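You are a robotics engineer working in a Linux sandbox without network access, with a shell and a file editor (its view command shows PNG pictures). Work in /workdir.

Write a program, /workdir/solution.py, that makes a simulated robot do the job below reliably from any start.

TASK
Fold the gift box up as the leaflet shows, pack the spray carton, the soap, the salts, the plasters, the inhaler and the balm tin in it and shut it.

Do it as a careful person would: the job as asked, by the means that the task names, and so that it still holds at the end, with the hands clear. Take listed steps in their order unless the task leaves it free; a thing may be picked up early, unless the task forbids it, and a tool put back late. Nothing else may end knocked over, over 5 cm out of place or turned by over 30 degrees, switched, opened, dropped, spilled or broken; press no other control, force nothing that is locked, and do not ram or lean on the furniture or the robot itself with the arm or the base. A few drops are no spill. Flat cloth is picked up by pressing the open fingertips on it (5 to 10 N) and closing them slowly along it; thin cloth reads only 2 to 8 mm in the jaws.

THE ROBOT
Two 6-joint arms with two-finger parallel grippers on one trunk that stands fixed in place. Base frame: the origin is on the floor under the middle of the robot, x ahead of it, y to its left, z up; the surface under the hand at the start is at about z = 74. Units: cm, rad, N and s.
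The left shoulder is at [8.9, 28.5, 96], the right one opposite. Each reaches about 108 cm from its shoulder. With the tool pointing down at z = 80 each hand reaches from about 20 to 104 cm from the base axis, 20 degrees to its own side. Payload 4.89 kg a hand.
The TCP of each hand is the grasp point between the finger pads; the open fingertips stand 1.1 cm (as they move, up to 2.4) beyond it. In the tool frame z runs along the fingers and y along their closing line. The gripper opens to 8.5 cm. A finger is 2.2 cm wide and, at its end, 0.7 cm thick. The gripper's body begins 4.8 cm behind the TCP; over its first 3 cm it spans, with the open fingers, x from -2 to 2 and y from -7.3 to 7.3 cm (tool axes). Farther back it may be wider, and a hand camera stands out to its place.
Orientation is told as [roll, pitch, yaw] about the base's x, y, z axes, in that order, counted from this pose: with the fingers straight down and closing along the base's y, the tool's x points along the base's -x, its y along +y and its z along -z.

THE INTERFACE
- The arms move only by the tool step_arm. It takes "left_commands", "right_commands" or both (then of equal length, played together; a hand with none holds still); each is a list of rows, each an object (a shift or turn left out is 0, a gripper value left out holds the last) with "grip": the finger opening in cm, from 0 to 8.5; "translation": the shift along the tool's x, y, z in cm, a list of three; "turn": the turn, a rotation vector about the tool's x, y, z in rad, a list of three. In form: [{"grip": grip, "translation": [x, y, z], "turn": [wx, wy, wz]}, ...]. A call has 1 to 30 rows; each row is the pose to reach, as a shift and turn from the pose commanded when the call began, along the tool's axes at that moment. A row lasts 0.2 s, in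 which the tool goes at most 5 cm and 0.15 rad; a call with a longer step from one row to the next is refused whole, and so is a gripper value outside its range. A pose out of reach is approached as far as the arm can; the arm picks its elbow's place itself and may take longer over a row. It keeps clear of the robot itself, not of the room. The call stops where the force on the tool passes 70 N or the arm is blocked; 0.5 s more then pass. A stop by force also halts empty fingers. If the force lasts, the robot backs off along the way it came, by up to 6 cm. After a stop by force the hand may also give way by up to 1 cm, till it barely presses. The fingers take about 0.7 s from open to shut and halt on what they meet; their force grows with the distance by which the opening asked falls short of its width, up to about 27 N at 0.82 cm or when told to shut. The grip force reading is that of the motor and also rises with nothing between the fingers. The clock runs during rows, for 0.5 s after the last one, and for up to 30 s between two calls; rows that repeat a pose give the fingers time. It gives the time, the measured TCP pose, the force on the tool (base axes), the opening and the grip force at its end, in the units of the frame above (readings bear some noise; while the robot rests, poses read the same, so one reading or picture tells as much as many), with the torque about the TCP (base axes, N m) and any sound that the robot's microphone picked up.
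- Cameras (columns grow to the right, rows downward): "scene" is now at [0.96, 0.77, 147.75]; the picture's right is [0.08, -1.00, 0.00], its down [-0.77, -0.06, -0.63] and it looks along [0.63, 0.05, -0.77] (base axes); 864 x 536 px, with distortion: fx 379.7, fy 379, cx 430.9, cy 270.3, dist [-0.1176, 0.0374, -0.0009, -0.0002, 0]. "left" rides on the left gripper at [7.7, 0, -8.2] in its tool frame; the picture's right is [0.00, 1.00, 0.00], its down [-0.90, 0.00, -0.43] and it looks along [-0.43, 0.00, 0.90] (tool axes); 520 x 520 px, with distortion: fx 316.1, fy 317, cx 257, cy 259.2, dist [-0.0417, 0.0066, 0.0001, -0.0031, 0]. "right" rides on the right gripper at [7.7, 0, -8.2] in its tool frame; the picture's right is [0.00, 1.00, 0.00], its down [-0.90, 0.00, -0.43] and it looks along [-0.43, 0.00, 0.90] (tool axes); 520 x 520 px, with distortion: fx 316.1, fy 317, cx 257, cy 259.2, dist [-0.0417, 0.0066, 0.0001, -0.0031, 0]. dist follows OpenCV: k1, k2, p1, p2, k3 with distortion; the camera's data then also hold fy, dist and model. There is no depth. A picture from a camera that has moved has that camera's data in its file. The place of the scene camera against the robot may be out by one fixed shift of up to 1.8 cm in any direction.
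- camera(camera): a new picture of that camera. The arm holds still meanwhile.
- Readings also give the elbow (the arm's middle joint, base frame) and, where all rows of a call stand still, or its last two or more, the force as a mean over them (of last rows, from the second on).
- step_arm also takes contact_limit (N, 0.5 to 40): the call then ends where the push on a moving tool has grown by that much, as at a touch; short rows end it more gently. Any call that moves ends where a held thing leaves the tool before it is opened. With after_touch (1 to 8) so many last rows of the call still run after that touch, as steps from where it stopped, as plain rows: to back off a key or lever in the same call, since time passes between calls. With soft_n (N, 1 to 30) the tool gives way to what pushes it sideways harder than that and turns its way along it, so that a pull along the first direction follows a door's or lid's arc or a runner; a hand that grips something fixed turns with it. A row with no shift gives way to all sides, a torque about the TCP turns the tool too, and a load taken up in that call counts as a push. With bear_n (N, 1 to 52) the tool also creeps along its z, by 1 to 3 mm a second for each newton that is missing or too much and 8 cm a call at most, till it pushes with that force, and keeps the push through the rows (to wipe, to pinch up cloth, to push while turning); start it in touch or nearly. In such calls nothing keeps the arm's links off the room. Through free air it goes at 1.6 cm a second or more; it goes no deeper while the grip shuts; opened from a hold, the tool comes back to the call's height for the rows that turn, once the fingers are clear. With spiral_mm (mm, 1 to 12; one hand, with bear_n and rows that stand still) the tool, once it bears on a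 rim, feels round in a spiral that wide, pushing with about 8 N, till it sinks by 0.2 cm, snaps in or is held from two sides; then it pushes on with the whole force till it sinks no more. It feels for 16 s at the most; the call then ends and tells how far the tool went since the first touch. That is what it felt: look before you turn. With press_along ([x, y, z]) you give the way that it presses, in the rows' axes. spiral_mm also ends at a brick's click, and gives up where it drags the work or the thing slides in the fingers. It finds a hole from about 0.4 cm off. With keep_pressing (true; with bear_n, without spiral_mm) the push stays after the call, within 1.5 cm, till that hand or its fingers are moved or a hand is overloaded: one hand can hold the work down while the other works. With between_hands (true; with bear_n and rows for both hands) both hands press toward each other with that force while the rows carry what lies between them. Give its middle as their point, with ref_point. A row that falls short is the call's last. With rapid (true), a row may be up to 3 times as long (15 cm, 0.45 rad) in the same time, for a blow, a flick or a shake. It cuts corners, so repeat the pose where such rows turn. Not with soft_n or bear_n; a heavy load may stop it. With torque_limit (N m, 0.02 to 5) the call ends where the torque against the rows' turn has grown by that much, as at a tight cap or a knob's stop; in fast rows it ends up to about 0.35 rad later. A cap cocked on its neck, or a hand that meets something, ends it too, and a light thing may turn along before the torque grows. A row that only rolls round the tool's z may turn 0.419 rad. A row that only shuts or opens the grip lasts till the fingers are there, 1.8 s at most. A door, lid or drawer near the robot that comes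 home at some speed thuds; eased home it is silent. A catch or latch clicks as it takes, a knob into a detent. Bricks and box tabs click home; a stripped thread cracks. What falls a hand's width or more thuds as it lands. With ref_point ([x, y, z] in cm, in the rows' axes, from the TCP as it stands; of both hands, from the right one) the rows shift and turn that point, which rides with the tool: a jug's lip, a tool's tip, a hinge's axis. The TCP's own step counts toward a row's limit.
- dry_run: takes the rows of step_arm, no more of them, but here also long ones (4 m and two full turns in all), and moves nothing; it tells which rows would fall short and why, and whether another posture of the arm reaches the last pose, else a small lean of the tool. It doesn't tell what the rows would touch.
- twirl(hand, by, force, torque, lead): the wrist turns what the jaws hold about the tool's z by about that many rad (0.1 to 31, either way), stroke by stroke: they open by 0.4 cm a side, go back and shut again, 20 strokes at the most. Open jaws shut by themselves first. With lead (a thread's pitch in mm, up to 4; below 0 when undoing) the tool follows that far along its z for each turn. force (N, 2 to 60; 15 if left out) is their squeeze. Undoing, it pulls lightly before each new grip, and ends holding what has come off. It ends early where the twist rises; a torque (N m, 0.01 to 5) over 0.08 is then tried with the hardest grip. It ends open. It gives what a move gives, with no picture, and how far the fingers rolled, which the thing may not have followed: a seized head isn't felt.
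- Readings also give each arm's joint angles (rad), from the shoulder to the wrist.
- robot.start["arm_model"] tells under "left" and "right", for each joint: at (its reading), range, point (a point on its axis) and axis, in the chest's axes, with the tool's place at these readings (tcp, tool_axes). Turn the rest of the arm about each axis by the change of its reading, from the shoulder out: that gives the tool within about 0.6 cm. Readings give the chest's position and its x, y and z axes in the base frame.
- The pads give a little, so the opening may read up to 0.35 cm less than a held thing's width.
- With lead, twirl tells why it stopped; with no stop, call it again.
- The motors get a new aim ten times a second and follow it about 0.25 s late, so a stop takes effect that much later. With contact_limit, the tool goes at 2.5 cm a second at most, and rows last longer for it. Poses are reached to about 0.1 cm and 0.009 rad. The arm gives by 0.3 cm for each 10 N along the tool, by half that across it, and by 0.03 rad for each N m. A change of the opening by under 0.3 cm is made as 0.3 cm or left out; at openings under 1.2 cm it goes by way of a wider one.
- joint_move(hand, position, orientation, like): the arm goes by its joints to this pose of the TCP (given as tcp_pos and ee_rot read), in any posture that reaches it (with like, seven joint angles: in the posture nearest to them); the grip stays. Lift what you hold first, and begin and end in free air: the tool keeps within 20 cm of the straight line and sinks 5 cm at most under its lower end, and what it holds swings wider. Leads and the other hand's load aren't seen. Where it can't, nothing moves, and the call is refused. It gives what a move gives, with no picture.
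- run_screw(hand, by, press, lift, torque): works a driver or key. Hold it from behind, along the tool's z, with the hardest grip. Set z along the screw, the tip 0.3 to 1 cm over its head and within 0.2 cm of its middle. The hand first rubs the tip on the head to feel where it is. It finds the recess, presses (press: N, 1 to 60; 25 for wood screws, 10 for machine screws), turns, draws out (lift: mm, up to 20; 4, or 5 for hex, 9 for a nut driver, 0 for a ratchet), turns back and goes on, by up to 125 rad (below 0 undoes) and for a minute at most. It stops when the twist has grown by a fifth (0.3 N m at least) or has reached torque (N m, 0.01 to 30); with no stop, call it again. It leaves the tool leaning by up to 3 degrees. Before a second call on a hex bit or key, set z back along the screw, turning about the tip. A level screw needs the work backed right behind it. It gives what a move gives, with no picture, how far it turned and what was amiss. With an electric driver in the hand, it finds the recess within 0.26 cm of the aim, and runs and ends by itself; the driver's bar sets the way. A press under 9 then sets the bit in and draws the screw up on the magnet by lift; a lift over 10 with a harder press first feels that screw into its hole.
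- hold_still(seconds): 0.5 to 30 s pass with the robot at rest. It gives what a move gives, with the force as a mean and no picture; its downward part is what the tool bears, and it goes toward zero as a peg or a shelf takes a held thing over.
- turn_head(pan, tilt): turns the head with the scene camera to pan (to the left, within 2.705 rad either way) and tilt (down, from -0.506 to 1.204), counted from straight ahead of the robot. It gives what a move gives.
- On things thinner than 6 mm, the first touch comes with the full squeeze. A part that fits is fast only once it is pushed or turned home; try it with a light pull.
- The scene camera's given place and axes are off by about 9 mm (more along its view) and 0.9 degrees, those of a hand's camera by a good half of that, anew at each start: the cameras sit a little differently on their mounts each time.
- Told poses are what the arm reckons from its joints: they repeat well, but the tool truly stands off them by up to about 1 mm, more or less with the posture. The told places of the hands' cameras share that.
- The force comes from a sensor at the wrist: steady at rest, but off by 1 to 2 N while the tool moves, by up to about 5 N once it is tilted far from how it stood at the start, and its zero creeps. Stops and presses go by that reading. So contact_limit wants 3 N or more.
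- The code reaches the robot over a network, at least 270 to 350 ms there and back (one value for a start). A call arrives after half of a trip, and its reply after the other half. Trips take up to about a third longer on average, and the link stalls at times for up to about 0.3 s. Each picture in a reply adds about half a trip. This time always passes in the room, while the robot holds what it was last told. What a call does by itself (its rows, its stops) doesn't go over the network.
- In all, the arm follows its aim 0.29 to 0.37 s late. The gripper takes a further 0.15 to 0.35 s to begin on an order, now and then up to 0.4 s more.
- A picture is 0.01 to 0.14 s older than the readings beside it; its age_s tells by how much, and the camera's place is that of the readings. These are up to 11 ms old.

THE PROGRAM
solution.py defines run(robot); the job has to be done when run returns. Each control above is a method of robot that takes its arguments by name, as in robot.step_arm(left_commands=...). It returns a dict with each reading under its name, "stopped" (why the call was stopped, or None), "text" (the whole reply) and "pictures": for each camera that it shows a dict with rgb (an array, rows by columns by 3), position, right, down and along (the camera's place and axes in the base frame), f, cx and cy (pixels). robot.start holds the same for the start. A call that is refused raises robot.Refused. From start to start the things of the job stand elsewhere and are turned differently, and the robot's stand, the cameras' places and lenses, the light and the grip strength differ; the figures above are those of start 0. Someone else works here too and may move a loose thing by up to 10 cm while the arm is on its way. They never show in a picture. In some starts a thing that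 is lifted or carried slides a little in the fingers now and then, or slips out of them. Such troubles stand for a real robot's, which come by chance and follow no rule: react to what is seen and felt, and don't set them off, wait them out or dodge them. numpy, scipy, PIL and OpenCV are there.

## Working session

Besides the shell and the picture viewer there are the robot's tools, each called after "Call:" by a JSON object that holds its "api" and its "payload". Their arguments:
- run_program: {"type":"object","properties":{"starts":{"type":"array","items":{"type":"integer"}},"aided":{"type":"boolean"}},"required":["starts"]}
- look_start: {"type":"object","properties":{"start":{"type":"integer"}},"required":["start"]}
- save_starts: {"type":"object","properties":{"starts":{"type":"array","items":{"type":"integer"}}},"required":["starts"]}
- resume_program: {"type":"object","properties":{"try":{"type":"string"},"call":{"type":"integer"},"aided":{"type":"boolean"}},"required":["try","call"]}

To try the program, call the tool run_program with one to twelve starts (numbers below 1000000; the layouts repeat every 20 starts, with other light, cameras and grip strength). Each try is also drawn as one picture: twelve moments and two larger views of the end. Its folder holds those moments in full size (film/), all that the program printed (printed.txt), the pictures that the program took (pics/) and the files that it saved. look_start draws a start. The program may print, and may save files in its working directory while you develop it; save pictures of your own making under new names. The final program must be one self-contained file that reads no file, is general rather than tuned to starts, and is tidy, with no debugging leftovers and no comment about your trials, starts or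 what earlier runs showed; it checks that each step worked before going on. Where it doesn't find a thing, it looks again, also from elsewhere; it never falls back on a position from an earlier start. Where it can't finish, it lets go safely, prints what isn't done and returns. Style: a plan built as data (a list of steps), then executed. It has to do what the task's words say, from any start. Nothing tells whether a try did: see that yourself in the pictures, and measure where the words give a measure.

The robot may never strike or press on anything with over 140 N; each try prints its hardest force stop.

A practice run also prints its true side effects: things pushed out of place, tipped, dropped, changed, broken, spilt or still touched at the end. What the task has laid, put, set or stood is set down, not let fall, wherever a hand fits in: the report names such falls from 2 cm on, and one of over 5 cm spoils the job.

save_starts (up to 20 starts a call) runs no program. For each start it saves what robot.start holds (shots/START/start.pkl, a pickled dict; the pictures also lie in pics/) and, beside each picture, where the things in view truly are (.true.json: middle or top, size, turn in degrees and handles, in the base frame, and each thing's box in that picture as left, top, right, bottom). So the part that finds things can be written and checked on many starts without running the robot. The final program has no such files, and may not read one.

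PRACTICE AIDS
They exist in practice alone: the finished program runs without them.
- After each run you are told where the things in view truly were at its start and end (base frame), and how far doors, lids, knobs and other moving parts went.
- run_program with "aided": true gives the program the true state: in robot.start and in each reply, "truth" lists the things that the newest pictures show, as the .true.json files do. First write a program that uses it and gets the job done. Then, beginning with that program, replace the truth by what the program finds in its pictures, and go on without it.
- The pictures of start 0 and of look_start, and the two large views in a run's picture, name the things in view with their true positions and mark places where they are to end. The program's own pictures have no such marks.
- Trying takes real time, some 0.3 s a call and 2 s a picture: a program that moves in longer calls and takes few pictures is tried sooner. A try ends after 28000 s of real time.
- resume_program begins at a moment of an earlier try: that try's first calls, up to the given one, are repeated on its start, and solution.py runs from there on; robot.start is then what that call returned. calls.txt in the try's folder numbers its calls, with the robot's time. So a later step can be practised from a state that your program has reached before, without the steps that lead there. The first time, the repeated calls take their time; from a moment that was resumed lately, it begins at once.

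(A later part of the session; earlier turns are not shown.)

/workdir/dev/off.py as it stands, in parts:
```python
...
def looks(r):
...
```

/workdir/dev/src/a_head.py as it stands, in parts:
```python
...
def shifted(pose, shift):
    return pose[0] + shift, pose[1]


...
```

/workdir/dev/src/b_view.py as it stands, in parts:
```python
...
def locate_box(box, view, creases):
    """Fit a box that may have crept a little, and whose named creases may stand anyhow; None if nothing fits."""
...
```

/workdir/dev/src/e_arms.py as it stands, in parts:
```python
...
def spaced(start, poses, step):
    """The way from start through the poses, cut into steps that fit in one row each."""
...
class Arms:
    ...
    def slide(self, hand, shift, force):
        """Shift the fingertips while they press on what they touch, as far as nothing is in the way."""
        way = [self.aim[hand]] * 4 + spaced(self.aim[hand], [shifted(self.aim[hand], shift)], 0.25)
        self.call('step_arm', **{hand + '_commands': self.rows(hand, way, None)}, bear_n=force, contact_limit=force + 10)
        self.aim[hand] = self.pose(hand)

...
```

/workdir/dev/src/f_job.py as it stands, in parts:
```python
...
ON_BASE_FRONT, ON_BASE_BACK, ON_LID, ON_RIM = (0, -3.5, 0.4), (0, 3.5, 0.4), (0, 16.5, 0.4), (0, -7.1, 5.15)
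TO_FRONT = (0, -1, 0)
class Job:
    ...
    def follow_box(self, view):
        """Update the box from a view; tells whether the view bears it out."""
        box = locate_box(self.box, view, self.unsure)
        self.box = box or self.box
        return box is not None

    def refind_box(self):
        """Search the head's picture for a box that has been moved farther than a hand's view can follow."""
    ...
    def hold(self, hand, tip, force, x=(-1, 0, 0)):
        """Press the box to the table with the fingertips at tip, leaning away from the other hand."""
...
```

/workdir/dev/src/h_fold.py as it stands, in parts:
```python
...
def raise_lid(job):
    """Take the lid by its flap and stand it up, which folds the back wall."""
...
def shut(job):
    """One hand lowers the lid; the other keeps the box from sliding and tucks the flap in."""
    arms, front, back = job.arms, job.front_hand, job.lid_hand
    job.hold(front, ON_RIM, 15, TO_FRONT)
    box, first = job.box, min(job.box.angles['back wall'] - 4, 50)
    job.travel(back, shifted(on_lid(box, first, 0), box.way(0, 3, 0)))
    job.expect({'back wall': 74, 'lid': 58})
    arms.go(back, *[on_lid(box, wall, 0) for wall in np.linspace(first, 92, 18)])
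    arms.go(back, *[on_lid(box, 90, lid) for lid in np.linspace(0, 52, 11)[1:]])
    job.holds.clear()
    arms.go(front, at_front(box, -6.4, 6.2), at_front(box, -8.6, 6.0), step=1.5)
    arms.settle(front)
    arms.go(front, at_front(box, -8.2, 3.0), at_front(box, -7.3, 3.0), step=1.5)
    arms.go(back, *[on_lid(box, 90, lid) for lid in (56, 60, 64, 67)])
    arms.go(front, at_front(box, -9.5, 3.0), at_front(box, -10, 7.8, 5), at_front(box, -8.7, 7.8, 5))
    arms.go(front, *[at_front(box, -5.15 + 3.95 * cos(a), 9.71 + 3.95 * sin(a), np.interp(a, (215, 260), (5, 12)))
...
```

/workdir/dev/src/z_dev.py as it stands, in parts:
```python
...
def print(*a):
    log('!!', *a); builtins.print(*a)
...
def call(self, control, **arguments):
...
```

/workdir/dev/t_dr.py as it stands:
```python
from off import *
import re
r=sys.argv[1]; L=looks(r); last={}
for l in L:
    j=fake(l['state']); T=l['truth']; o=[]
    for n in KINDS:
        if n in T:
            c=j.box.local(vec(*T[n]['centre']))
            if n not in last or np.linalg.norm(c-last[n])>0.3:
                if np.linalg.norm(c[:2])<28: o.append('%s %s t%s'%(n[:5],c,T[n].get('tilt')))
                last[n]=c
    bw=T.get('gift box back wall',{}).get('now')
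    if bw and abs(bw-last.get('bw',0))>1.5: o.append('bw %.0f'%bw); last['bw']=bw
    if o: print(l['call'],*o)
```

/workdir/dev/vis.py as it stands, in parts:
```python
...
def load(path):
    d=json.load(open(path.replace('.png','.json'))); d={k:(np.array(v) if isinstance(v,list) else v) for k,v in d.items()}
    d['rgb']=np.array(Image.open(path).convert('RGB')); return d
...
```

```bash
cd /workdir/dev; cp -r src src_bak10; python3 - <<'E'
import re
p='src/f_job.py'; s=open(p).read()
s=s.replace("""        box = locate_box(self.box, view, self.unsure)
        self.box = box or self.box
""","""        box = locate_box(self.box, view, self.unsure)
        if not box and 'back wall' in self.box.angles:
            box = locate_box(self.box, view, ('back wall',))
        self.box = box or self.box
""")
s=s.replace('''"""Update the box from a view; tells whether the view bears it out."""''','''"""Update the box, whose lid may have been pushed down, from a view; tells whether the view bears it out."""''')
open(p,'w').write(s)
p='src/h_fold.py'; s=open(p).read()
s=s.replace("""    job.hold(front, ON_RIM, 15, TO_FRONT)
    box, first = job.box, min(""","""    job.hold(front, ON_RIM, 15, TO_FRONT)
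    if job.box.angles['back wall'] < 18:
        raise_lid(job)
        job.hold(front, ON_RIM, 15, TO_FRONT)
    box, first = job.box, min(""")
open(p,'w').write(s)
p='src/e_arms.py'; s=open(p).read()
s=s.replace("""        way = [self.aim[hand]] * 4 + spaced(self.aim[hand], [shifted(self.aim[hand], shift)], 0.25)
        self.call('step_arm', **{hand + '_commands': self.rows(hand, way, None)}, bear_n=force, contact_limit=force + 10)
""","""        start = self.aim[hand]
        rows = self.rows(hand, [start] * 4 + spaced(start, [shifted(start, shift)], 0.25), None)
        self.call('step_arm', **{hand + '_commands': rows}, bear_n=force, contact_limit=force + 10)
""")
open(p,'w').write(s)
E
awk 'length>120' src/[a-y]*.py; cat src/z_dev.py; cat mk; cat sm
```

```text
# ---- dev hooks
import pickle, base64, zlib, time, builtins
RESUME = None
STOP_AFTER = None
TRUE_LIFT = False
DROPS = {}
FAIL_SHUT = 0
#@CONFIG
np.set_printoptions(suppress=True, precision=2, linewidth=200)
def log(*a):
    with open('log.txt', 'a') as f: builtins.print(*a, file=f)
def print(*a):
    log('!!', *a); builtins.print(*a)
D = type('D', (), dict(listed=False, letting=False, calls=0, truth={}, job=None, pic=None))
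_call = Arms.call
def call(self, control, **arguments):
    reply = _call(self, control, **arguments)
    D.calls += 1
    if control == 'camera':
        D.truth = {t['name']: t for t in reply.get('truth', [])}; D.pic = D.calls
        with open('looks.pkl', 'ab') as f:
            pickle.dump(dict(call=D.calls, camera=arguments['camera'], truth=D.truth, state=dump(D.job, False), pose={h: self.pose(h) for h in HANDS}, w={h: self.opening(h) for h in HANDS}), f)
    if control == 'dry_run' and ('short' in reply['text'] or TRUE_LIFT): log('   dry', reply['text'][:110])
    if reply.get('stopped') and ('contact_limit' not in arguments or 'bear_n' in arguments or 'as was asked' not in reply['stopped']): log('   stop', D.calls, reply['stopped'][:120])
    for l in reply['text'].splitlines():
        if l.startswith('heard'): log('  ', D.calls, l)
    return reply
Arms.call = call
_play = Arms.play
def play(self, ways, *a, **k):
    r = _play(self, ways, *a, **k)
    for h in ways:
        (p, A), (q, B) = self.pose(h), self.aim[h]; d = np.linalg.norm(p - q); w = np.degrees(np.linalg.norm(Rotation.from_matrix(A.T @ B).as_rotvec()))
        if (d > 1.2 or w > 4) and not D.letting or 'out of reach' in self.reading['text']: log('   off', D.calls, h, '%.1f cm %.1f deg' % (d, w), self.force(h), (p - q), [l[:300] for l in self.reading['text'].splitlines() if not re.match('t:|left_|right_|chest|head', l)], vec(*self.reading[h + '_joint angles']))
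    return r
Arms.play = play
_let_up = Job.let_up
def let_up(self, hand):
    D.letting = True
    try: _let_up(self, hand)
    finally: D.letting = False
Job.let_up = let_up
_recover = recover
def recover(job):
    D.letting = True
    try: _recover(job)
    finally: D.letting = False
_at_front = at_front
def at_front(box, v, z, lean=30):
    global FAIL_SHUT
    if FAIL_SHUT == 1 and (v, z) == (-8, 6.2) or FAIL_SHUT == 2 and (v, z) == (-9.5, 3.0):
        FAIL_SHUT = 0; raise Trouble('stopped for a test')
    return _at_front(box, v, z, lean)
_on_lid = on_lid
def on_lid(box, wall, lid):
    if lid in (56, 86, 91, 95): D.lidf = getattr(D, 'lidf', []) + ['%.0f@%.1f' % (D.job.arms.force(D.job.lid_hand)[2], box.local(D.job.arms.tip(D.job.lid_hand))[2])]
    return _on_lid(box, wall, lid)
_rise = Job.rise
def rise(self, hand, height=12.0):
    if height == 14: log('   lidforce', *D.lidf, '%.0f@%.1f' % (self.arms.force(hand)[2], self.box.local(self.arms.tip(hand))[2])); D.lidf = []
    _rise(self, hand, height)
Job.rise = rise
_seat = Load.offset
def offset(self, view, place, axes):
    r = _seat(self, view, place, axes); t = D.truth.get(self.thing.name)
    log('   seat', D.pic, self.thing.name[:5], '%.2f' % r, *(((vec(*t['centre']) - place) @ axes - (0, 0, self.depth), 'tilt', t.get('tilt')) if t else ())); return r
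Load.offset = offset
_carry = carry
def carry(job, load, point, yaw):
    if load.thing.name in DROPS and np.linalg.norm(job.box.local(point)[:2]) < 9:
        u, v, tw = DROPS.pop(load.thing.name); point = job.box.point((u, v, 7 if abs(u) < 11 else 3))
        _carry(job, load, point, yaw + tw); job.arms.grip(load.hand, min(8.5, load.grasp.width + 0.8)); job.arms.wait(1); log('   DROP', D.calls, job.box.local(job.arms.tip(load.hand)))
        raise Slipped('dropped for a test')
    _carry(job, load, point, yaw)
_into = look_for_stray
def look_for_stray(job, hand, stray):
    t0 = time.process_time(); seen = _into(job, hand, stray)
    log('   into', D.pic, '%.1fs' % (time.process_time() - t0), *['\n      %s %s y%.0f h%.1f s%.2f room %.2f' % (n[:5], job.box.local(t.middle()), wrap(t.yaw - job.box.yaw, 180), t.size[2], t.score, room_round(job, n)) + (' true %s y%.0f t%s' % (job.box.local(vec(*D.truth[n]['centre'])), wrap(D.truth[n].get('yaw', 0) - job.box.yaw, 180), D.truth[n].get('tilt')) if n in D.truth else '') for n, t in job.things.items() if n in seen and (n == stray or n in D.truth and np.linalg.norm(t.middle() - D.truth[n]['centre']) > 0.35)], 'unseen', (job.packed | {stray}) - seen)
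    return seen
_drag = drag_clear
def drag_clear(job, hand, name):
    rise = job.rise
    def spy(h, *a): log('   drag', D.calls, h, job.box.local(job.arms.tip(h)), job.arms.force(h) @ job.box.axes()); rise(h, *a)
    job.rise = spy
    try: _drag(job, hand, name)
    finally: del job.rise
_is_in = Thing.is_in
def is_in(self, view):
    r = _is_in(self, view); t = D.truth.get(self.name); px = view.project(self.top())[None]
    log('   placed', D.pic, self.name[:5], r, '%.2f %.2f' % tuple(view.sample(m, px).mean() for m in (KINDS[self.name].colour(view) | view.glare, view.card)), *(((vec(*t['centre']) - self.middle()) @ D.job.box.axes(), 'tilt', t.get('tilt')) if t else ())); return r
Thing.is_in = is_in
_lift = lift_edge
def lift_edge(job, hand, edge):
    go, F = job.arms.go, []
    def spy(*a, **k):
        r = go(*a, **k); f = job.arms.force(hand) @ job.box.axes(); p = job.box.local(job.arms.tip(hand))
        F.append('%.0f/%.0f@%.2f,%.2f' % (f @ edge.outward, f[2], (p - vec(*edge.hinge, 0)) @ edge.outward - FINGER, p[2]))
        if TRUE_LIFT and len(F) > 5: job.arms.call('camera', camera=hand); F[-1] += '(%s)' % ' '.join('%.0f' % true_box(job).angles.get(n, np.nan) for n in (SPRUNG if edge.name in SPRUNG else [edge.name]))
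        return r
    job.arms.go = spy
    try: _lift(job, hand, edge); F.pop()
    finally:
        del job.arms.go; log('   lift', F[1].split(',')[1] if len(F) > 1 else '', *F[4:])
_squeeze = squeeze_wall
def squeeze_wall(job, z):
    def st():
        if TRUE_LIFT:
            job.arms.call('camera', camera=job.front_hand); log('   wall', *['%.0f' % true_box(job).angles.get(n, np.nan) for n in SPRUNG], job.arms.force(job.front_hand) @ job.box.axes())
    wait, W = job.arms.wait, []
    def spy(s): wait(s); W.append('%.2f/%.0f' % (job.arms.opening(job.front_hand), job.arms.force(job.front_hand)[2]))
    job.arms.wait = spy
    try: st(); r = _squeeze(job, z); st()
    finally: del job.arms.wait; log('   squeeze', z, *W)
    return r
def true_box(job):
    T = D.truth
    if 'gift box' not in T: return None
    c = T['gift box']['centre']; y = []; angles = {}
    for n, t in T.items():
        if n[9:] in ('front wall', 'wall top', 'inner wall', 'back wall', 'lid', 'lid flap'): y.append(math.degrees(math.atan(t['axis'][1] / t['axis'][0])))
        if n[9:] in ('left side', 'right side'): y.append(math.degrees(math.atan(-t['axis'][0] / t['axis'][1])))
        if 'now' in t:
            far = 'left' if job.box.lid_side < 0 else 'right'
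            m = n[9:].replace('lid flap', 'flap').replace('lid wing', 'wing').replace(far, 'far').replace(other_hand(far), 'near')
            angles[m] = t['now']
    return Box(c[0], c[1], np.mean(y) if y else wrap(T['gift box']['yaw'], 180), job.box.lid_side, 74.0, angles)
def short(n): return ''.join(w[0] for w in n.split()) if ' ' in n else n
def box_error(job):
    t = true_box(job)
    if t is None: return 'no truth'
    e = t.local(vec(job.box.x, job.box.y, 74))
    off = ' '.join('%s %.0f/%.0f' % (short(n), job.box.angles.get(n, 0), a) for n, a in t.angles.items() if abs(a - job.box.angles.get(n, 0)) > 3.5)
    return 'err %.2f %.2f %.1f %s' % (e[0], e[1], job.box.yaw - t.yaw, off)
_follow = Job.follow_box
def follow(self, view):
    ok = _follow(self, view); e = Edges(self.box, view, 0.2)
    log('   pic', D.pic, 'ok' if ok else 'LOST', e.found, e.missing, box_error(self), *['| %s=%.0f' % (short(n), self.box.angles[n]) for n in self.unsure])
    t = true_box(self)
    if t and len(self.packed) == 6 and not D.listed:
        D.listed = True
        log('   in box', *['%s %s %.0f t%s' % (n[:4], t.local(vec(*D.truth[n]['centre'])), wrap(D.truth[n].get('yaw', 0) - t.yaw, 90), D.truth[n].get('tilt')) for n in KINDS if n in D.truth])
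    return ok
Job.follow_box = follow
def dump(job, full=True):
    s = dict(box=job.box and vars(job.box).copy(), cameras={k: (c.mount.copy(), c.wood.copy()) for k, c in job.cameras.items()},
             things={k: vars(t).copy() for k, t in job.things.items()}, packed=set(job.packed), seen=set(job.seen), holds=dict(job.holds), unsure=job.unsure, calls=D.calls, clicks=job.arms.clicks)
    if full and job.site:
        s['site'] = {k: (v.astype(np.float16) if k == 'behind_edge' else v) for k, v in vars(job.site).items() if k != 'grid'}
        s['aim'] = dict(job.arms.aim)
    return s
def restore(job, s):
    job.box = Box(**s['box']); job.things = {k: Thing(**t) for k, t in s['things'].items()}; job.packed = s['packed']; job.holds = s['holds']; job.seen = s.get('seen', set()); job.unsure = s.get('unsure', ())
    for k, (m, w) in s['cameras'].items(): job.cameras[k].mount, job.cameras[k].wood = m, w
    if 'site' in s:
        job.site = Site.__new__(Site); vars(job.site).update(s['site']); job.site.grid = Grid((15, -90), (115, 90), 0.35, job.site.table)
        job.site.behind_edge = job.site.behind_edge.astype(float); job.arms.aim = s['aim']
    D.calls = s['calls']; job.arms.clicks = s['clicks']
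_init = Job.__init__
def init(self, robot):
    _init(self, robot); D.job = self
    if RESUME: restore(self, pickle.loads(zlib.decompress(base64.b64decode(RESUME[1]))))
Job.__init__ = init
_attempt = attempt
def attempt(job, step):
    k = PLAN.index(step)
    if RESUME and k < RESUME[0] or STOP_AFTER is not None and k > STOP_AFTER: return True
    with open('state%02d.z' % k, 'wb') as f: f.write(zlib.compress(pickle.dumps(dump(job))))
    log('%d %s: call %d t %.0f' % (k, step.title, D.calls, job.arms.reading['t']))
    ok = _attempt(job, step)
    if k == 0 and ok:
        log('   table %.2f' % job.box.table, box_error(job), *[c.mount for c in job.cameras.values()], sorted(set(KINDS) - set(job.things)))
    with open('state%02d.z' % (k + 1), 'wb') as f: f.write(zlib.compress(pickle.dumps(dump(job))))
    return ok
#!/usr/bin/env python3
# mk real | mk dev [stop=N] [from=RUN:STEP]
import sys,glob,base64,zlib,pickle,py_compile
src=''.join(open(f).read() for f in sorted(glob.glob('/workdir/dev/src/[a-y]_*.py')))
if sys.argv[1]=='dev':
    o=dict(a.split('=') for a in sys.argv[2:]); c=''
    if 'stop' in o: c+='STOP_AFTER = %s\n'%o['stop']
    if 'drop' in o: c+='DROPS = %s\n'%o['drop']
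    if 'failshut' in o: c+='FAIL_SHUT = %s\n'%o['failshut']
    if 'lift' in o: c+='TRUE_LIFT = True\n'
    if 'from' in o:
        r,k=o['from'].split(':'); d=glob.glob('/workdir/runs/%s*'%r)[0]; z=open(d+'/state%02d.z'%(99 if 'at' in o else int(k)),'rb').read()
        c+='RESUME = (%d, %r)\n'%(int(k),base64.b64encode(z).decode()); print(d.split('/')[-1],'call',pickle.loads(zlib.decompress(z))['calls'])
    src+=open('/workdir/dev/src/z_dev.py').read().replace('#@CONFIG\n',c)
open('/workdir/solution.py','w').write(src); py_compile.compile('/workdir/solution.py',doraise=True)
#!/usr/bin/env python3
# sm n : short summary of the last n runs (problems only)
import sys,glob,re
for d in sorted(glob.glob('/workdir/runs/*'),key=lambda d:(d.split('/')[-1].split('_')[0],int(d.split('start')[-1])))[-int(sys.argv[1]):]:
    print('==',d.split('/')[-1]); step=''; ang=[]; 
    try: L=open(d+'/log.txt').read().replace('np.float64','').splitlines()
    except Exception: continue
    prev=''
    for l in L:
        m=re.match(r'(\d+) .*call (\d+)',l)
        if m: step='%s@%s'%m.groups(); continue
        m=re.match(r'\s+pic \d+ (\w+) (\d+) (\d+) err (\S+) (\S+) (\S+)(.*)',l)
        if m:
            if '|' in l: ang+=[x.strip().split('=')[1] for x in l.split('|')[1:]]
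            big=[x for x in re.findall(r'(\w+) (-?\d+)/(-?\d+)',m[7]) if abs(int(x[1])-int(x[2]))>(13 if x[0] in('flap','wt','iw') else 7)]
            if m[1]!='ok' or max(abs(float(m[4])),abs(float(m[5])))>0.38 or abs(float(m[6]))>1.2 or big: print(' ',step,l.strip()[:150])
        elif 'lift' in l and '!!' not in l: prev=l
        elif l.startswith('   lidforce'): ang.append(l.split()[-1])
        elif l.startswith('   squeeze'): ang.append('sq%d'%(len(l.split())-2))
        elif l.startswith(('   seat','   placed')):
            x=[float(v) for v in re.findall(r'-?\d+\.\d*',l)]
            if l.startswith('   placed'): bad='False' in l or x[0]<0.3 or x[1]>0.15 or max(map(abs,x[2:]),default=0)>0.42
            else: bad=max(map(abs,x))>0.38
            if bad or len(sys.argv)>2: print(' ',step,l.strip())
        elif 'held thing' in l and step.startswith('12') or 'click, click' in l and step.startswith(('12','13')): pass
        elif 'table ' in l and '!!' not in l: print(' ',l.strip()[:33])
        elif 'in box' in l:
            if len(sys.argv)>2: print(' ',l.strip())
        else:
            print(' ',step,l.strip()[:170], prev.strip() if 'sprung' in l or 'slipped off' in l or 'find the edge' in l else '')
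    print('  angles',*ang,'| last',step)
    p=open(d+'/printed.txt').read()
    if 'Traceback' in p: print(p[-700:])
```

```bash
cd /workdir/dev; cat src/a_head.py src/c_things.py src/d_site.py
```

```text
"""Fold the gift box up from its flat blank, pack the six things in it and shut it.

Box frame: u runs along the long creases, away from the robot; v runs from the front wall
toward the lid; z is the height over the table. Lengths are in cm, angles in degrees.
"""
import math
import re
from dataclasses import astuple, dataclass, replace

import cv2
import numpy as np
from scipy.spatial.transform import Rotation

UP = np.array([0.0, 0.0, 1.0])
HANDS = ('left', 'right')
SIDES = {'left': 1, 'right': -1}
NOMINAL_TABLE = 74.0


class Trouble(Exception):
    """A step did not work."""


class Slipped(Trouble):
    """The carried thing has left the fingers."""


def other_hand(hand):
    return HANDS[1 - HANDS.index(hand)]


def vec(*values):
    return np.array(values, float)


def unit(v):
    return np.asarray(v, float) / np.linalg.norm(v)


def sin(degrees):
    return math.sin(math.radians(degrees))


def cos(degrees):
    return math.cos(math.radians(degrees))


def turn(axis, degrees):
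    """Rotation matrix about a unit axis."""
    return cv2.Rodrigues(np.asarray(axis, float) * math.radians(degrees))[0]


def wrap(degrees, period=360.0):
    return (degrees + period / 2) % period - period / 2


def frame(z, x):
    """Tool axes with the fingers along z and the camera on the side of x."""
    z = unit(z)
    x = unit(x - z * np.dot(x, z))
    return np.column_stack([x, np.cross(z, x), z])


def upright(yaw):
    """Tool axes with the fingers straight down; at yaw 0 the camera is toward the robot."""
    return frame(-UP, vec(-cos(yaw), -sin(yaw), 0))


def yaw_of(axes):
    return math.degrees(math.atan2(-axes[1, 0], -axes[0, 0]))


def shifted(pose, shift):
    return pose[0] + shift, pose[1]


def tip_reach(opening):
    """How far the fingertips stand beyond the TCP."""
    return float(np.interp(opening, [0, 2, 4, 6, 8.5], [2.4, 2.35, 2.15, 1.8, 1.1]))


def pose_at(tip, axes, opening=0.0):
    """The TCP pose that puts the point between the fingertips at tip."""
    return tip - axes[:, 2] * tip_reach(opening), axes


def robust_fit(residuals, start, prior, sigma, rounds=4):
    """Gauss-Newton with Cauchy weights and a Gaussian prior."""
    x = np.array(start, float)
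    for _ in range(rounds):
        r = residuals(x)
        jacobian = np.column_stack([(residuals(x + step) - r) * 1e3 for step in np.diag(sigma) * 1e-3])
        weighted = jacobian.T / (1 + r * r)
        x -= sigma * np.linalg.solve(weighted @ jacobian + np.eye(len(x)), weighted @ r + (x - prior) / sigma)
    return x


# ---------------------------------------------------------------- the things to pack

@dataclass(frozen=True)
class Kind:
    size: tuple
    colour: object
    is_tin: bool = False


KINDS = {
    'spray carton': Kind((8.2, 3.3, 3.3), lambda v: (v.red < -0.1) & (v.blue > np.where(v.light > 0.2, 0.42, 0.59))),
    'soap': Kind((5.5, 3.6, 2.0), lambda v: v.white),
    'salts': Kind((4.5, 3.2, 2.2), lambda v: (v.red > -0.05) & (v.red < v.blue) & (v.blue > 0.2) & (v.blue < 0.53)),
    'plasters': Kind((6.0, 3.4, 1.7), lambda v: (v.red < 0.12) & (v.red > -0.3) & (v.blue < -0.35)),
    'inhaler': Kind((7.2, 2.2, 2.2), lambda v: (v.red > 0.15) & (v.blue < -0.2)),
    'balm tin': Kind((3.7, 3.7, 1.8), lambda v: (v.red > 0.36) & (v.blue > -0.1) & (v.blue < 0.34), True),
}


@dataclass
class Thing:
    """A thing as it rests: yaw is the way of its length, size its length, width and height."""
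    name: str
    x: float
    y: float
    yaw: float
    floor: float
    size: tuple
    score: float = 0.0

    def middle(self):
        return vec(self.x, self.y, self.floor + self.size[2] / 2)

    def distance(self, other):
        return math.hypot(self.x - other.x, self.y - other.y)

    def painted(self):
        return solid(self.name, self.size, painted=True) @ turn(UP, self.yaw).T + self.middle()

    def blocks(self, points):
        local = (points - self.middle()) @ turn(UP, self.yaw)
        return bool(np.any(np.all(abs(local[:, :2]) < np.divide(self.size[:2], 2), 1)
                           & (local[:, 2] < self.size[2] / 2 + 0.4)))

    def top(self):
        """Points that cover its top face."""
        a, b = np.meshgrid(*[np.linspace(-s / 2, s / 2, int(s / 0.2) + 2) for s in self.size[:2]])
        points = np.column_stack([a.ravel(), b.ravel(), np.full(a.size, self.size[2] / 2)])
        if KINDS[self.name].is_tin:
            points = points[np.hypot(points[:, 0], points[:, 1]) < self.size[0] / 2 + 0.1]
        return points @ turn(UP, self.yaw).T + self.middle()

    def is_in(self, view):
        """Whether the view shows it at this place."""
        pixels = view.project(self.top())[None]
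        own = KINDS[self.name].colour(view) | view.glare | view.white
        return view.sample(own, pixels).mean() > 0.3 and view.sample(view.card, pixels).mean() < 0.3


def solid(name, size, painted=False):
    """Corner points of a thing about its middle, or of its coloured part: of the tin that is only the lid."""
    if KINDS[name].is_tin:
        ring = [(cos(a), sin(a)) for a in range(0, 360, 15)]
        if size[0] == size[1]:
            return np.array([(a, b, c) for a, b in ring for c in (0.05 if painted else -1, 1)]) * size / 2
        return np.array([(a, c, b) for a, b in ring for c in (-1, 1)]) * size / 2
    return np.array([(a, b, c) for a in (-1, 1) for b in (-1, 1) for c in (-1, 1)]) * size / 2


def resting_sizes(name):
    """The sizes that a thing shows lying flat and lying on its narrow side."""
    a, b, c = KINDS[name].size
    return list(dict.fromkeys([(a, b, c), (a, c, b)]))


def blobs(view, name, colour, scale, near):
    """Outlines of the patches that have the colour and about a thing's area, at scale pixels a cm."""
    kernel = cv2.getStructuringElement(cv2.MORPH_ELLIPSE, (int(scale * 0.25) * 2 + 1,) * 2)
    a, b, c = KINDS[name].size
    for mask in (colour, colour & ~view.fixtures, colour | view.glare, ~(view.wood | view.card)):
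        closed = cv2.morphologyEx(mask.astype(np.uint8), cv2.MORPH_CLOSE, kernel)
        closed = cv2.morphologyEx(closed, cv2.MORPH_OPEN, np.ones((3, 3), np.uint8))
        for contour in cv2.findContours(closed, cv2.RETR_LIST, cv2.CHAIN_APPROX_NONE)[0]:
            hull = cv2.convexHull(contour)
            area = cv2.contourArea(hull)
            if not 0.2 * b * c < area / scale ** 2 < 4 * a * b or area < 25:
                continue
            if near is not None and np.linalg.norm(hull[:, 0].mean(0) - near[0]) > near[1] * scale:
                continue
            left, top, width, height = cv2.boundingRect(hull)
            if colour[top:top + height, left:left + width].sum() < 0.2 * area:
                continue
            ring = np.vstack([hull[:, 0], hull[:1, 0]]).astype(float)
            run = np.concatenate([[0], np.cumsum(np.linalg.norm(np.diff(ring, axis=0), axis=1))])
            stops = np.linspace(0, run[-1], 60, endpoint=False)
            yield np.column_stack([np.interp(stops, run, ring[:, 0]), np.interp(stops, run, ring[:, 1])])


def outside_by(outline, corners):
    """How far each outline point lies outside the hull of the corners, in pixels."""
    hull = corners[cv2.convexHull(corners.astype(np.float32), returnPoints=False)[:, 0]]
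    sides = np.roll(hull, -1, 0) - hull
    normals = sides[:, ::-1] * (1, -1) / (np.linalg.norm(sides, axis=1, keepdims=True) + 1e-9)
    return np.max(outline @ normals.T - np.sum(hull * normals, 1), 1)


def fit_outline(view, outline, corners_at, start, sigma):
    """Fit a solid's pose to an outline; gives the pose and the share of the outline and area that agree."""
    scale = view.focal[0] / np.linalg.norm(corners_at(start).mean(0) - view.pose()[0])
    noise = math.hypot(0.7, 0.06 * scale)
    values = start
    for slack in (3 * noise, noise):
        def residuals(x):
            gaps = outside_by(outline, view.project(corners_at(x)))
            return (gaps - np.clip(gaps.mean(), -1.3, 0.7)) / slack
        values = robust_fit(residuals, values, start, sigma, 5)
    agree = np.mean(1 / (1 + (residuals(values) / 1.8) ** 4))
    areas = [cv2.contourArea(cv2.convexHull(p.astype(np.float32))) for p in (outline, view.project(corners_at(values)))]
    return values, agree * min(1.0, 1.2 * min(areas) / max(areas))


def fit_thing(view, outline, name, floor, size, shown):
    """The ways in which a thing, or the shown ones of its corners, may fit an outline."""
    plan = view.on_level(view.pose()[0] + view.rays(outline), floor + 0.7 * size[2])[:, :2]
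    (x, y), (a, b), yaw = cv2.minAreaRect(plan.astype(np.float32))
    if 0.5 * size[0] < max(a, b) < 3 * size[0]:
        yaw += 0 if a > b else 90
        for first in (yaw, yaw + 90) if max(a, b) < 1.5 * min(a, b) else (yaw,):
            pose, score = fit_outline(view, outline, lambda p: Thing(name, *p, floor, size).painted()[shown],
                                      vec(x, y, first), vec(1, 1, 20))
            yield Thing(name, *pose, floor, size, score)


def spot_thing(view, name, floor, near=None, sizes=None, alone=True):
    """Matches of a thing in a view, the best first; with near = (point, radius), only those about there.

    A thing that lies alone has to have the table or the card round it. A tin that lies upside down shows a white disc.
    """
    eye, axes = view.pose()
    aim = near[0] if near else view.on_level(eye + axes[:, 2], floor)
    scale = view.focal[0] / np.linalg.norm(aim - eye)
    kind, matches = KINDS[name], []
    looks = [(kind.colour(view), sizes or [kind.size], slice(None))]
    if kind.is_tin and kind.size in (sizes or ()):
        looks.append((view.white, [kind.size], slice(1, None, 2)))
    for colour, possible_sizes, shown in looks:
        for outline in blobs(view, name, colour, scale, near and (view.project(aim), near[1])):
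            outward = outline - outline.mean(0)
            beside = outline + outward / np.linalg.norm(outward, axis=1, keepdims=True) * 0.7 * scale
            on_table = view.sample(view.wood | view.card | view.mat, beside[None]).mean() if alone else 1.0
            if on_table < 0.3 or not view.shows(outline, 2).all():
                continue
            for size in possible_sizes:
                trust = min(1.0, 0.6 + 0.45 * on_table) * (1.0 if size == kind.size else 0.92)
                matches += [replace(thing, score=thing.score * trust)
                            for thing in fit_thing(view, outline, name, floor, size, shown)]
    distinct = []
    for thing in sorted(matches, key=lambda match: -match.score):
        if all(thing.distance(other) > 3 for other in distinct):
            distinct.append(thing)
    return distinct


# ---------------------------------------------------------------- room on the table

def hand_points(pose, opening, margin):
    """Points on the undersides of the fingers, knuckles, palm, camera and wrist, grown sideways by margin."""
    half = opening / 2
    slabs = [(0.0, -1.1, 1.1, half + 1.3), (2.6, -1.9, 1.9, half + 1.6), (3.3, -1.9, 1.9, half + 2.3),
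             (4.2, -1.9, 1.9, half + 3.1), (5.6, -1.9, 1.9, 5.0 + 0.55 * half), (7.0, -3.8, 3.8, 3.8),
             (10.0, 0.0, 9.8, 2.8), (20.0, -6.0, 6.0, 6.0)]
    parts = []
    for level, back, front, side in slabs:
        pitch = 0.4 if level < 5 else 0.9
        x, y = np.meshgrid(*[np.linspace(a - margin, b + margin, int((b - a + 2 * margin) / pitch) + 2)
                             for a, b in ((back, front), (-side, side))])
        parts.append(np.column_stack([x.ravel(), y.ravel(), np.full(x.size, tip_reach(opening) - level)]))
    return np.vstack(parts) @ pose[1].T + pose[0]


class Site:
    """Where the pictures have shown bare table. What is not bare counts as something standing there."""

    def __init__(self, box, overview):
        self.table = box.table
        self.grid = grid = Grid((15, -90), (115, 90), 0.35, box.table)
        self.middle = vec(box.x, box.y)
        lit = overview.wood & (overview.light > -0.4) | overview.card
        top = grid.joined(grid.opened(overview.sample(lit, overview.project(grid.points)) > 0.5, 3), self.middle)
        x, y = grid.points[..., 0], grid.points[..., 1]
        columns = top.any(0) & (abs(y[0] - box.y) < 45)
        edge_x, edge_y = x[top.argmax(0), 0][columns], y[0][columns]
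        line = robust_fit(lambda p: p[0] + p[1] * edge_y - edge_x, (np.median(edge_x), 0),
                          vec(np.median(edge_x), 0), vec(5, 0.1), 8)
        self.behind_edge = x - line[0] - line[1] * y
        self.wood = grid.distance_to(grid.paint(box.faces())) < 0.8
        self.mat = np.zeros(grid.shape, bool)
        self.visited = np.zeros(grid.shape, bool)

    def add(self, view, shows_arms=False):
        """Take in the wood and the blue mat that a view shows; the arms' joints have the mat's colour."""
        pixels = view.project(self.grid.points)
        plain = view.wood & (view.red > -0.1) & (view.blue < 0.11) & (view.light > -0.65)
        self.wood |= self.grid.opened(view.sample(plain, pixels) > 0.5, 1.5)
        if not shows_arms:
            self.mat |= self.grid.opened(view.sample(view.mat, pixels) > 0.5, 2.2)

    def explain(self, thing):
        """What has hidden the table here was one of the things to pack."""
        self.visited[self.grid.cells(thing.top())] = True

    def fixtures(self):
        """Heights of the rest: wide things lean back like a leaflet, narrow ones are as tall as bottles."""
        grid = self.grid
        bare = grid.joined(self.wood | (grid.distance_to(self.mat) < 2.8) | (self.behind_edge < 2.5), self.middle)
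        hidden = grid.opened(~bare, 1.5)
        wide = hidden & (grid.distance_to(grid.opened(hidden, 11)) < 1.2)
        narrow = grid.opened(hidden & ~wide & (grid.distance_to(self.visited) > 1.4), 1.2)
        overhang = int(13 / grid.cell)
        wide = cv2.dilate(wide.astype(np.uint8), np.ones((overhang, 1)), anchor=(0, overhang - 1)) > 0
        x = grid.points[..., 0]
        behind_foot = x - np.maximum.accumulate(np.where(wide, x[0], x), 0)
        return np.where(wide, np.minimum(1 + 2.1 * behind_foot, 27.0), narrow * 7.3)

    def fixtures_in(self, view):
        """The pixels of a view whose lines of sight end under the fixtures."""
        rows, columns = view.wood.shape
        pixels = np.dstack(np.meshgrid(np.arange(1, columns, 3), np.arange(1, rows, 3)))
        ends = view.on_level(view.pose()[0] + view.rays(pixels), self.table)
        covered = (self.grid.distance_to(self.fixtures() > 0) < 0.5)[self.grid.cells(ends)]
        return cv2.resize(covered.reshape(pixels.shape[:2]).astype(np.uint8), (columns, rows)) > 0


class Relief:
    """The height of everything on the table."""

    def __init__(self, site, things=(), box=None):
        self.grid = site.grid
        self.heights = site.table + site.fixtures()
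        for points in [thing.top() for thing in things] + ([box.surface() + UP * CARD / 2] if box else []):
            np.maximum.at(self.heights, self.grid.cells(points), points[:, 2])

    def rise(self, points):
        """How far the points would have to rise to be clear."""
        return float(np.max(self.heights[self.grid.cells(points)] - points[:, 2]))

    def margin(self, pose, opening, margins=(1.2, 0.8, 0.5, 0.25, 0.0)):
        """The room that a hand has all round at this pose; negative if it has none."""
        return next((m for m in margins if self.rise(hand_points(pose, opening, m)) < 0), -1.0)
```

```bash
cd /workdir/dev; ./mk dev from=072_start22:18 stop=22 "drop={'soap':(17,5,-20),'inhaler':(-12,9,0),'plasters':(-12.5,17,90),'salts':(12,18,0)}"
```

```text
072_start22 call 292
```

Call:
{"api": "resume_program", "payload": {"try": "072_start22", "call": 292, "aided": true}}

```text
start 22: the program ran to its end; ended at 1066 s after 160 calls; force stops 0; side effects: gift soap was dropped, not set down; picture: runs/078_start22/film.png
truly, at the start (base frame, cm): gift box middle [46.7, -12.5, 74.1], turned 8.0 degrees; spray carton middle [40.3, 25.6, 75.6], turned -11.0 degrees; gift box inside top [46.7, -12.4, 74.3], turned 8.0 degrees; soap middle [39.4, 40.3, 75.0], turned -84.0 degrees; salts middle [61.8, 2.2, 75.1], turned 84.0 degrees; plasters middle [42.9, -36.3, 74.8], turned 16.0 degrees; inhaler middle [60.0, -40.9, 75.1], turned 116.0 degrees; balm tin middle [58.0, 33.4, 74.9], turned -60.0 degrees; purple sample bottle middle [51.6, -49.0, 77.5], turned -78.0 degrees; gift box right front ear middle [60.0, -20.6, 74.1], turned to -0.0 degrees (shut 90.0, open 0.0); gift box inner wall middle [48.8, -27.4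, 74.1], turned to 0.0 degrees (shut 90.0, open 0.0); green sample bottle middle [57.6, -58.0, 77.5], turned -96.0 degrees; gift box wall top middle [48.4, -24.7, 74.1], turned to -0.0 degrees (shut 90.0, open 0.0); gift box front wall middle [48.0, -22.0, 74.1], turned to -0.0 degrees (shut 90.0, open 0.0); yellow sample bottle middle [40.6, -50.0, 77.5], turned -105.0 degrees; red sample bottle middle [45.6, -57.0, 77.5], turned -87.0 degrees
truly, at the end (base frame, cm): gift box middle [47.2, -12.4, 74.1], turned 7.0 degrees; spray carton middle [40.3, 25.6, 75.6], turned -11.0 degrees; gift box inside top [47.1, -12.2, 74.3], turned 7.0 degrees; soap middle [59.9, 2.4, 75.0], turned 0.0 degrees; salts middle [60.6, 24.1, 75.1], turned 90.0 degrees; plasters middle [42.9, -36.3, 74.8], turned 16.0 degrees; inhaler middle [60.0, -40.9, 75.1], turned 116.0 degrees; balm tin middle [58.0, 33.4, 74.9], turned -60.0 degrees; gift box right lid wing middle [54.1, 3.8, 82.8], turned to 100.5 degrees (shut 90.0, open 0.0); gift box right back ear middle [53.3, -4.6, 76.6], turned to 86.9 degrees (shut 90.0, open 0.0); gift box lid middle [45.2, 3.7, 81.3], turned to 3.6 degrees (shut 90.0, open 0.0); gift box lid flap middle [44.6, 8.6, 87.5], turned to 52.2 degrees (shut 90.0, open 0.0); box leaflet middle [75.8, -1.5, 87.3], turned -88.0 degrees; gift box right side middle [56.8, -11.2, 76.6], turned to 88.8 degrees (shut 90.0, open 0.0); gift box back wall middle [46.0, -3.3, 75.6], turned to 36.3 degrees (shut 90.0, open 0.0); yellow sample bottle middle [40.6, -50.0, 77.5], turned -105.0 degrees
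truly, parts that move: gift box right front ear turns from 90 (shut) to 0 (open) degrees: -0 at the start, -0 to 89.6 on the way, 89.6 at the end; gift box inner wall turns from 90 (shut) to 0 (open) degrees: 0 at the start, 0 to 98.2 on the way, 98.2 at the end; gift box wall top turns from 90 (shut) to 0 (open) degrees: -0 at the start, -0 to 80.9 on the way, 80.9 at the end; gift box front wall turns from 90 (shut) to 0 (open) degrees: -0 at the start, -0 to 89.5 on the way, 89.5 at the end; gift box lid flap turns from 90 (shut) to 0 (open) degrees: 52.2 at the start, 52.2 to 52.2 on the way, 52.2 at the end; gift box right lid wing turns from 90 (shut) to 0 (open) degrees: 100.5 at the start, 100.5 to 100.5 on the way, 100.5 at the end; gift box lid turns from 90 (shut) to 0 (open) degrees: 3.6 at the start, 3.6 to 3.6 on the way, 3.6 at the end; gift box left lid wing turns from 90 (shut) to 0 (open) degrees: 100 at the start, 100 to 100 on the way, 100 at the end
pack the soap: dropped for a test
pack the soap: the soap is not to be seen
pack the soap: the soap is not to be seen
pack the soap: the fingers have not closed on the middle of the soap
pack the soap: there is no room for the fingers round the soap
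Not done: pack the soap; pack the balm tin; pack the inhaler; pack the plasters; pack the salts; pack the spray carton; shut the lid
```

```bash
cd /workdir/dev; cut -c1-150 ../runs/078_start22/log.txt | grep -v "pic .* ok"; python3 t_dr.py 078_start22
```

```text
18 pack the soap: call 292 t 714
   seat 301 soap 0.00 [ 0.02 -0.    0.02] tilt 0
   DROP 306 [16.94  4.91  8.77]
!! pack the soap: dropped for a test
!! pack the soap: the soap is not to be seen
!! pack the soap: the soap is not to be seen
!! pack the soap: the fingers have not closed on the middle of the soap
!! pack the soap: there is no room for the fingers round the soap
!! Not done: pack the soap; pack the balm tin; pack the inhaler; pack the plasters; pack the salts; pack the spray carton; shut the lid
295 plast [ -7.26 -23.22   0.81] t0
312 soap [16.35  5.5   1.01] t0
314 bw 36
446 soap [14.37 13.1   1.01] t0
```

```bash
cd /workdir/dev; cat lk; cat off.py | head -60; python3 - <<'E'
import pickle
f=open('../runs/078_start22/looks.pkl','rb')
L=[]
while 1:
    try: L.append(pickle.load(f))
    except EOFError: break
import numpy as np
for l in L:
    s=l['state']['things'].get('soap'); t=l['truth'].get('soap')
    print(l['call'],l['camera'],np.round(l['pose'][l['camera']][0],0) if l['camera']!='scene' else '', 'est',round(s['x'],1),round(s['y'],1),round(s['score'],2),'true',t and t['centre'])
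E
```

```text
#!/usr/bin/env python3
import sys; sys.path.insert(0,'/workdir/dev')
from off import *
# lk run calls|a:b [cols] [scale]
L=looks(sys.argv[1])
if ':' in sys.argv[2]: a,b=map(int,sys.argv[2].split(':')); L=[l for l in L if a<=l['call']<=b]
else: L=[l for l in L if str(l['call']) in sys.argv[2].split(',')]
ims=[]
for l in L:
    im=(255*(l['pic']['rgb']/255.)**0.8).astype(np.uint8)
    if im.shape[1]>520: im=np.ascontiguousarray(im[8:528,172:692])
    cv2.putText(im,'%d %s'%(l['call'],l['camera']),(4,16),0,0.6,(255,255,255),2); ims.append(im)
sheet(ims,int(sys.argv[3]) if len(sys.argv)>3 else 3,'/tmp/a.png',float(sys.argv[4]) if len(sys.argv)>4 else 1); print([l['call'] for l in L])
import sys,pickle,json,time,glob,zlib
for f in sorted(glob.glob('/workdir/dev/src/[a-j]_*.py')): exec(compile(open(f).read(),f,'exec'))
_z=open('/workdir/dev/src/z_dev.py').read(); exec(_z[_z.index('def true_box'):_z.index('_follow =')]); exec(_z[_z.index('def restore'):_z.index('_init =')])
from vis import load,sheet
np.set_printoptions(suppress=True,precision=2,linewidth=200)
D=type('D',(),dict(truth={},calls=0))
def rdir(r): return sorted(glob.glob('/workdir/runs/%s*'%r),key=len)[0]
def looks(r):
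    out=[]
    with open(rdir(r)+'/looks.pkl','rb') as f:
        while True:
            try: out.append(pickle.load(f))
            except EOFError: break
    fs=sorted(glob.glob(rdir(r)+'/pics/*.png'),key=lambda f:int(f.split('/')[-1].split('_')[0]))[-len(out):]
    for l,f in zip(out,fs): assert l['camera'] in f; l['pic']=load(f)
    return out
def fake(state):
    j=Job.__new__(Job); j.cameras={'scene': Camera(1.5, 1.2), 'left': Camera(0.6, 0.6), 'right': Camera(0.6, 0.6)}; j.arms=type('A',(),{})(); j.site=None
    restore(j,state); return j
def state(r,k): return fake(pickle.loads(zlib.decompress(open(rdir(r)+'/state%02d.z'%k,'rb').read())))
def overlay(pic,view,box=None,edges=None,things=(),text='',s=1):
    im=cv2.resize((255*(pic['rgb']/255.)**0.8).astype(np.uint8),None,fx=s,fy=s,interpolation=cv2.INTER_CUBIC)
    P=lambda p:np.round(((p+0.5)*s-0.5)*16).astype(np.int32)
    if box:
        for f in box.faces():
            q=view.project(np.vstack([np.linspace(a,b,8) for a,b in zip(f,np.roll(f,-1,0))]))
            for a,b in zip(q,q[1:]):
                if min(a.min(),b.min())>-900: cv2.line(im,P(a),P(b),(255,0,255),1,cv2.LINE_AA,4)
    if edges:
        for p in edges.target: cv2.circle(im,P(p),24,(255,255,0),-1,cv2.LINE_AA,4)
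        for p in edges.missed if hasattr(edges,'missed') else (): cv2.circle(im,P(p),24,(255,0,0),-1,cv2.LINE_AA,4)
    for t in things:
        c=t if isinstance(t,np.ndarray) else t.painted()
        cv2.polylines(im,[P(cv2.convexHull(view.project(c).astype(np.float32))[:,0])],True,(0,255,255),1,cv2.LINE_AA,4)
    cv2.putText(im,text,(4,14),0,0.45,(255,255,255),1); return im
295 left [41. 40. 93.] est 39.5 40.4 0.98 true [39.4, 40.3, 75.0]
297 left [40. 40. 84.] est 39.6 40.4 0.97 true [39.4, 40.3, 75.0]
301 left [39. 40. 77.] est 39.5 40.3 0.99 true [39.4, 40.3, 75.0]
312 left [66. -5. 93.] est 63.5 -5.4 0.99 true [62.8, -4.9, 75.0]
314 left [61. -4. 91.] est 63.5 -5.4 0.99 true [62.8, -4.9, 75.0]
316 left [63. -5. 89.] est 63.5 -5.4 0.99 true [62.8, -4.9, 75.0]
318 left [63. -5. 89.] est 63.5 -5.4 0.99 true [62.8, -4.9, 75.0]
320 scene  est 63.5 -5.4 0.99 true [62.8, -4.9, 75.0]
322 left [65. -5. 93.] est 63.5 -5.4 0.99 true [62.8, -4.9, 75.0]
324 left [60. -3. 91.] est 63.5 -5.4 0.99 true [62.8, -4.9, 75.0]
326 left [63. -5. 89.] est 63.5 -5.4 0.99 true [62.8, -4.9, 75.0]
328 left [63. -5. 89.] est 63.5 -5.4 0.99 true [62.8, -4.9, 75.0]
330 left [45. -2. 93.] est 63.5 -5.4 0.99 true [62.8, -4.9, 75.0]
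332 left [41. -1. 91.] est 63.5 -5.4 0.99 true [62.8, -4.9, 75.0]
334 left [37. 20. 93.] est 63.5 -5.4 0.99 true [62.8, -4.9, 75.0]
336 left [33. 21. 91.] est 63.5 -5.4 0.99 true [62.8, -4.9, 75.0]
338 left [55. 20. 93.] est 63.5 -5.4 0.99 true [62.8, -4.9, 75.0]
340 left [51. 21. 91.] est 63.5 -5.4 0.99 true [62.8, -4.9, 75.0]
342 left [71. 20. 96.] est 63.5 -5.4 0.99 true [62.8, -4.9, 75.0]
344 left [67. 21. 91.] est 63.5 -5.4 0.99 true [62.8, -4.9, 75.0]
347 right [ 45. -22.  93.] est 63.5 -5.4 0.99 true [62.8, -4.9, 75.0]
349 right [ 41. -24.  91.] est 63.5 -5.4 0.99 true [62.8, -4.9, 75.0]
351 right [ 37. -44.  93.] est 63.5 -5.4 0.99 true [62.8, -4.9, 75.0]
353 right [ 33. -46.  91.] est 63.5 -5.4 0.99 true [62.8, -4.9, 75.0]
355 right [ 55. -44.  93.] est 63.5 -5.4 0.99 true [62.8, -4.9, 75.0]
357 right [ 51. -46.  91.] est 63.5 -5.4 0.99 true [62.8, -4.9, 75.0]
359 right [ 71. -44.  93.] est 63.5 -5.4 0.99 true [62.8, -4.9, 75.0]
361 right [ 67. -46.  91.] est 63.5 -5.4 0.99 true [62.8, -4.9, 75.0]
368 left [66. -5. 93.] est 63.5 -5.4 0.99 true [62.8, -4.9, 75.0]
370 left [61. -4. 91.] est 63.5 -5.4 0.99 true [62.8, -4.9, 75.0]
372 left [64. -5. 89.] est 63.5 -5.4 0.99 true [62.8, -4.9, 75.0]
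374 left [63. -5. 89.] est 63.5 -5.4 0.99 true [62.8, -4.9, 75.0]
376 scene  est 63.5 -5.4 0.99 true [62.8, -4.9, 75.0]
378 left [65. -5. 93.] est 63.5 -5.4 0.99 true [62.8, -4.9, 75.0]
380 left [60. -3. 91.] est 63.5 -5.4 0.99 true [62.8, -4.9, 75.0]
382 left [63. -5. 89.] est 63.5 -5.4 0.99 true [62.8, -4.9, 75.0]
384 left [63. -5. 89.] est 63.5 -5.4 0.99 true [62.8, -4.9, 75.0]
386 left [45. -2. 93.] est 63.5 -5.4 0.99 true [62.8, -4.9, 75.0]
388 left [41. -1. 91.] est 63.5 -5.4 0.99 true [62.8, -4.9, 75.0]
390 left [37. 20. 93.] est 63.5 -5.4 0.99 true [62.8, -4.9, 75.0]
392 left [33. 21. 91.] est 63.5 -5.4 0.99 true [62.8, -4.9, 75.0]
394 left [55. 20. 93.] est 63.5 -5.4 0.99 true [62.8, -4.9, 75.0]
396 left [51. 21. 91.] est 63.5 -5.4 0.99 true [62.8, -4.9, 75.0]
398 left [71. 20. 96.] est 63.5 -5.4 0.99 true [62.8, -4.9, 75.0]
400 left [67. 21. 91.] est 63.5 -5.4 0.99 true [62.8, -4.9, 75.0]
403 right [ 45. -22.  93.] est 63.5 -5.4 0.99 true [62.8, -4.9, 75.0]
405 right [ 41. -24.  91.] est 63.5 -5.4 0.99 true [62.8, -4.9, 75.0]
407 right [ 37. -44.  93.] est 63.5 -5.4 0.99 true [62.8, -4.9, 75.0]
409 right [ 33. -46.  91.] est 63.5 -5.4 0.99 true [62.8, -4.9, 75.0]
411 right [ 55. -44.  93.] est 63.5 -5.4 0.99 true [62.8, -4.9, 75.0]
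413 right [ 51. -46.  91.] est 63.5 -5.4 0.99 true [62.8, -4.9, 75.0]
415 right [ 71. -44.  93.] est 63.5 -5.4 0.99 true [62.8, -4.9, 75.0]
417 right [ 67. -46.  91.] est 63.5 -5.4 0.99 true [62.8, -4.9, 75.0]
424 left [66. -5. 93.] est 63.5 -5.4 0.99 true [62.8, -4.9, 75.0]
426 left [61. -4. 91.] est 63.5 -5.4 0.99 true [62.8, -4.9, 75.0]
428 left [63. -5. 89.] est 63.5 -5.4 0.99 true [62.8, -4.9, 75.0]
430 left [63. -5. 89.] est 63.5 -5.4 0.99 true [62.8, -4.9, 75.0]
432 scene  est 63.5 -5.4 0.99 true [62.8, -4.9, 75.0]
434 left [65. -5. 93.] est 63.5 -5.4 0.99 true [62.8, -4.9, 75.0]
436 left [63. -5. 84.] est 63.0 -4.9 0.84 true [62.8, -4.9, 75.0]
446 left [65. -5. 93.] est 63.0 -4.9 0.84 true [59.9, 2.4, 75.0]
448 left [60.  3. 84.] est 59.9 2.6 0.93 true [59.9, 2.4, 75.0]
```

```bash
cd /workdir/dev; ./lk 078_start22 312,314,316,318,436,448 3 0.8
```

```text
[312, 314, 316, 318, 436, 448]
```

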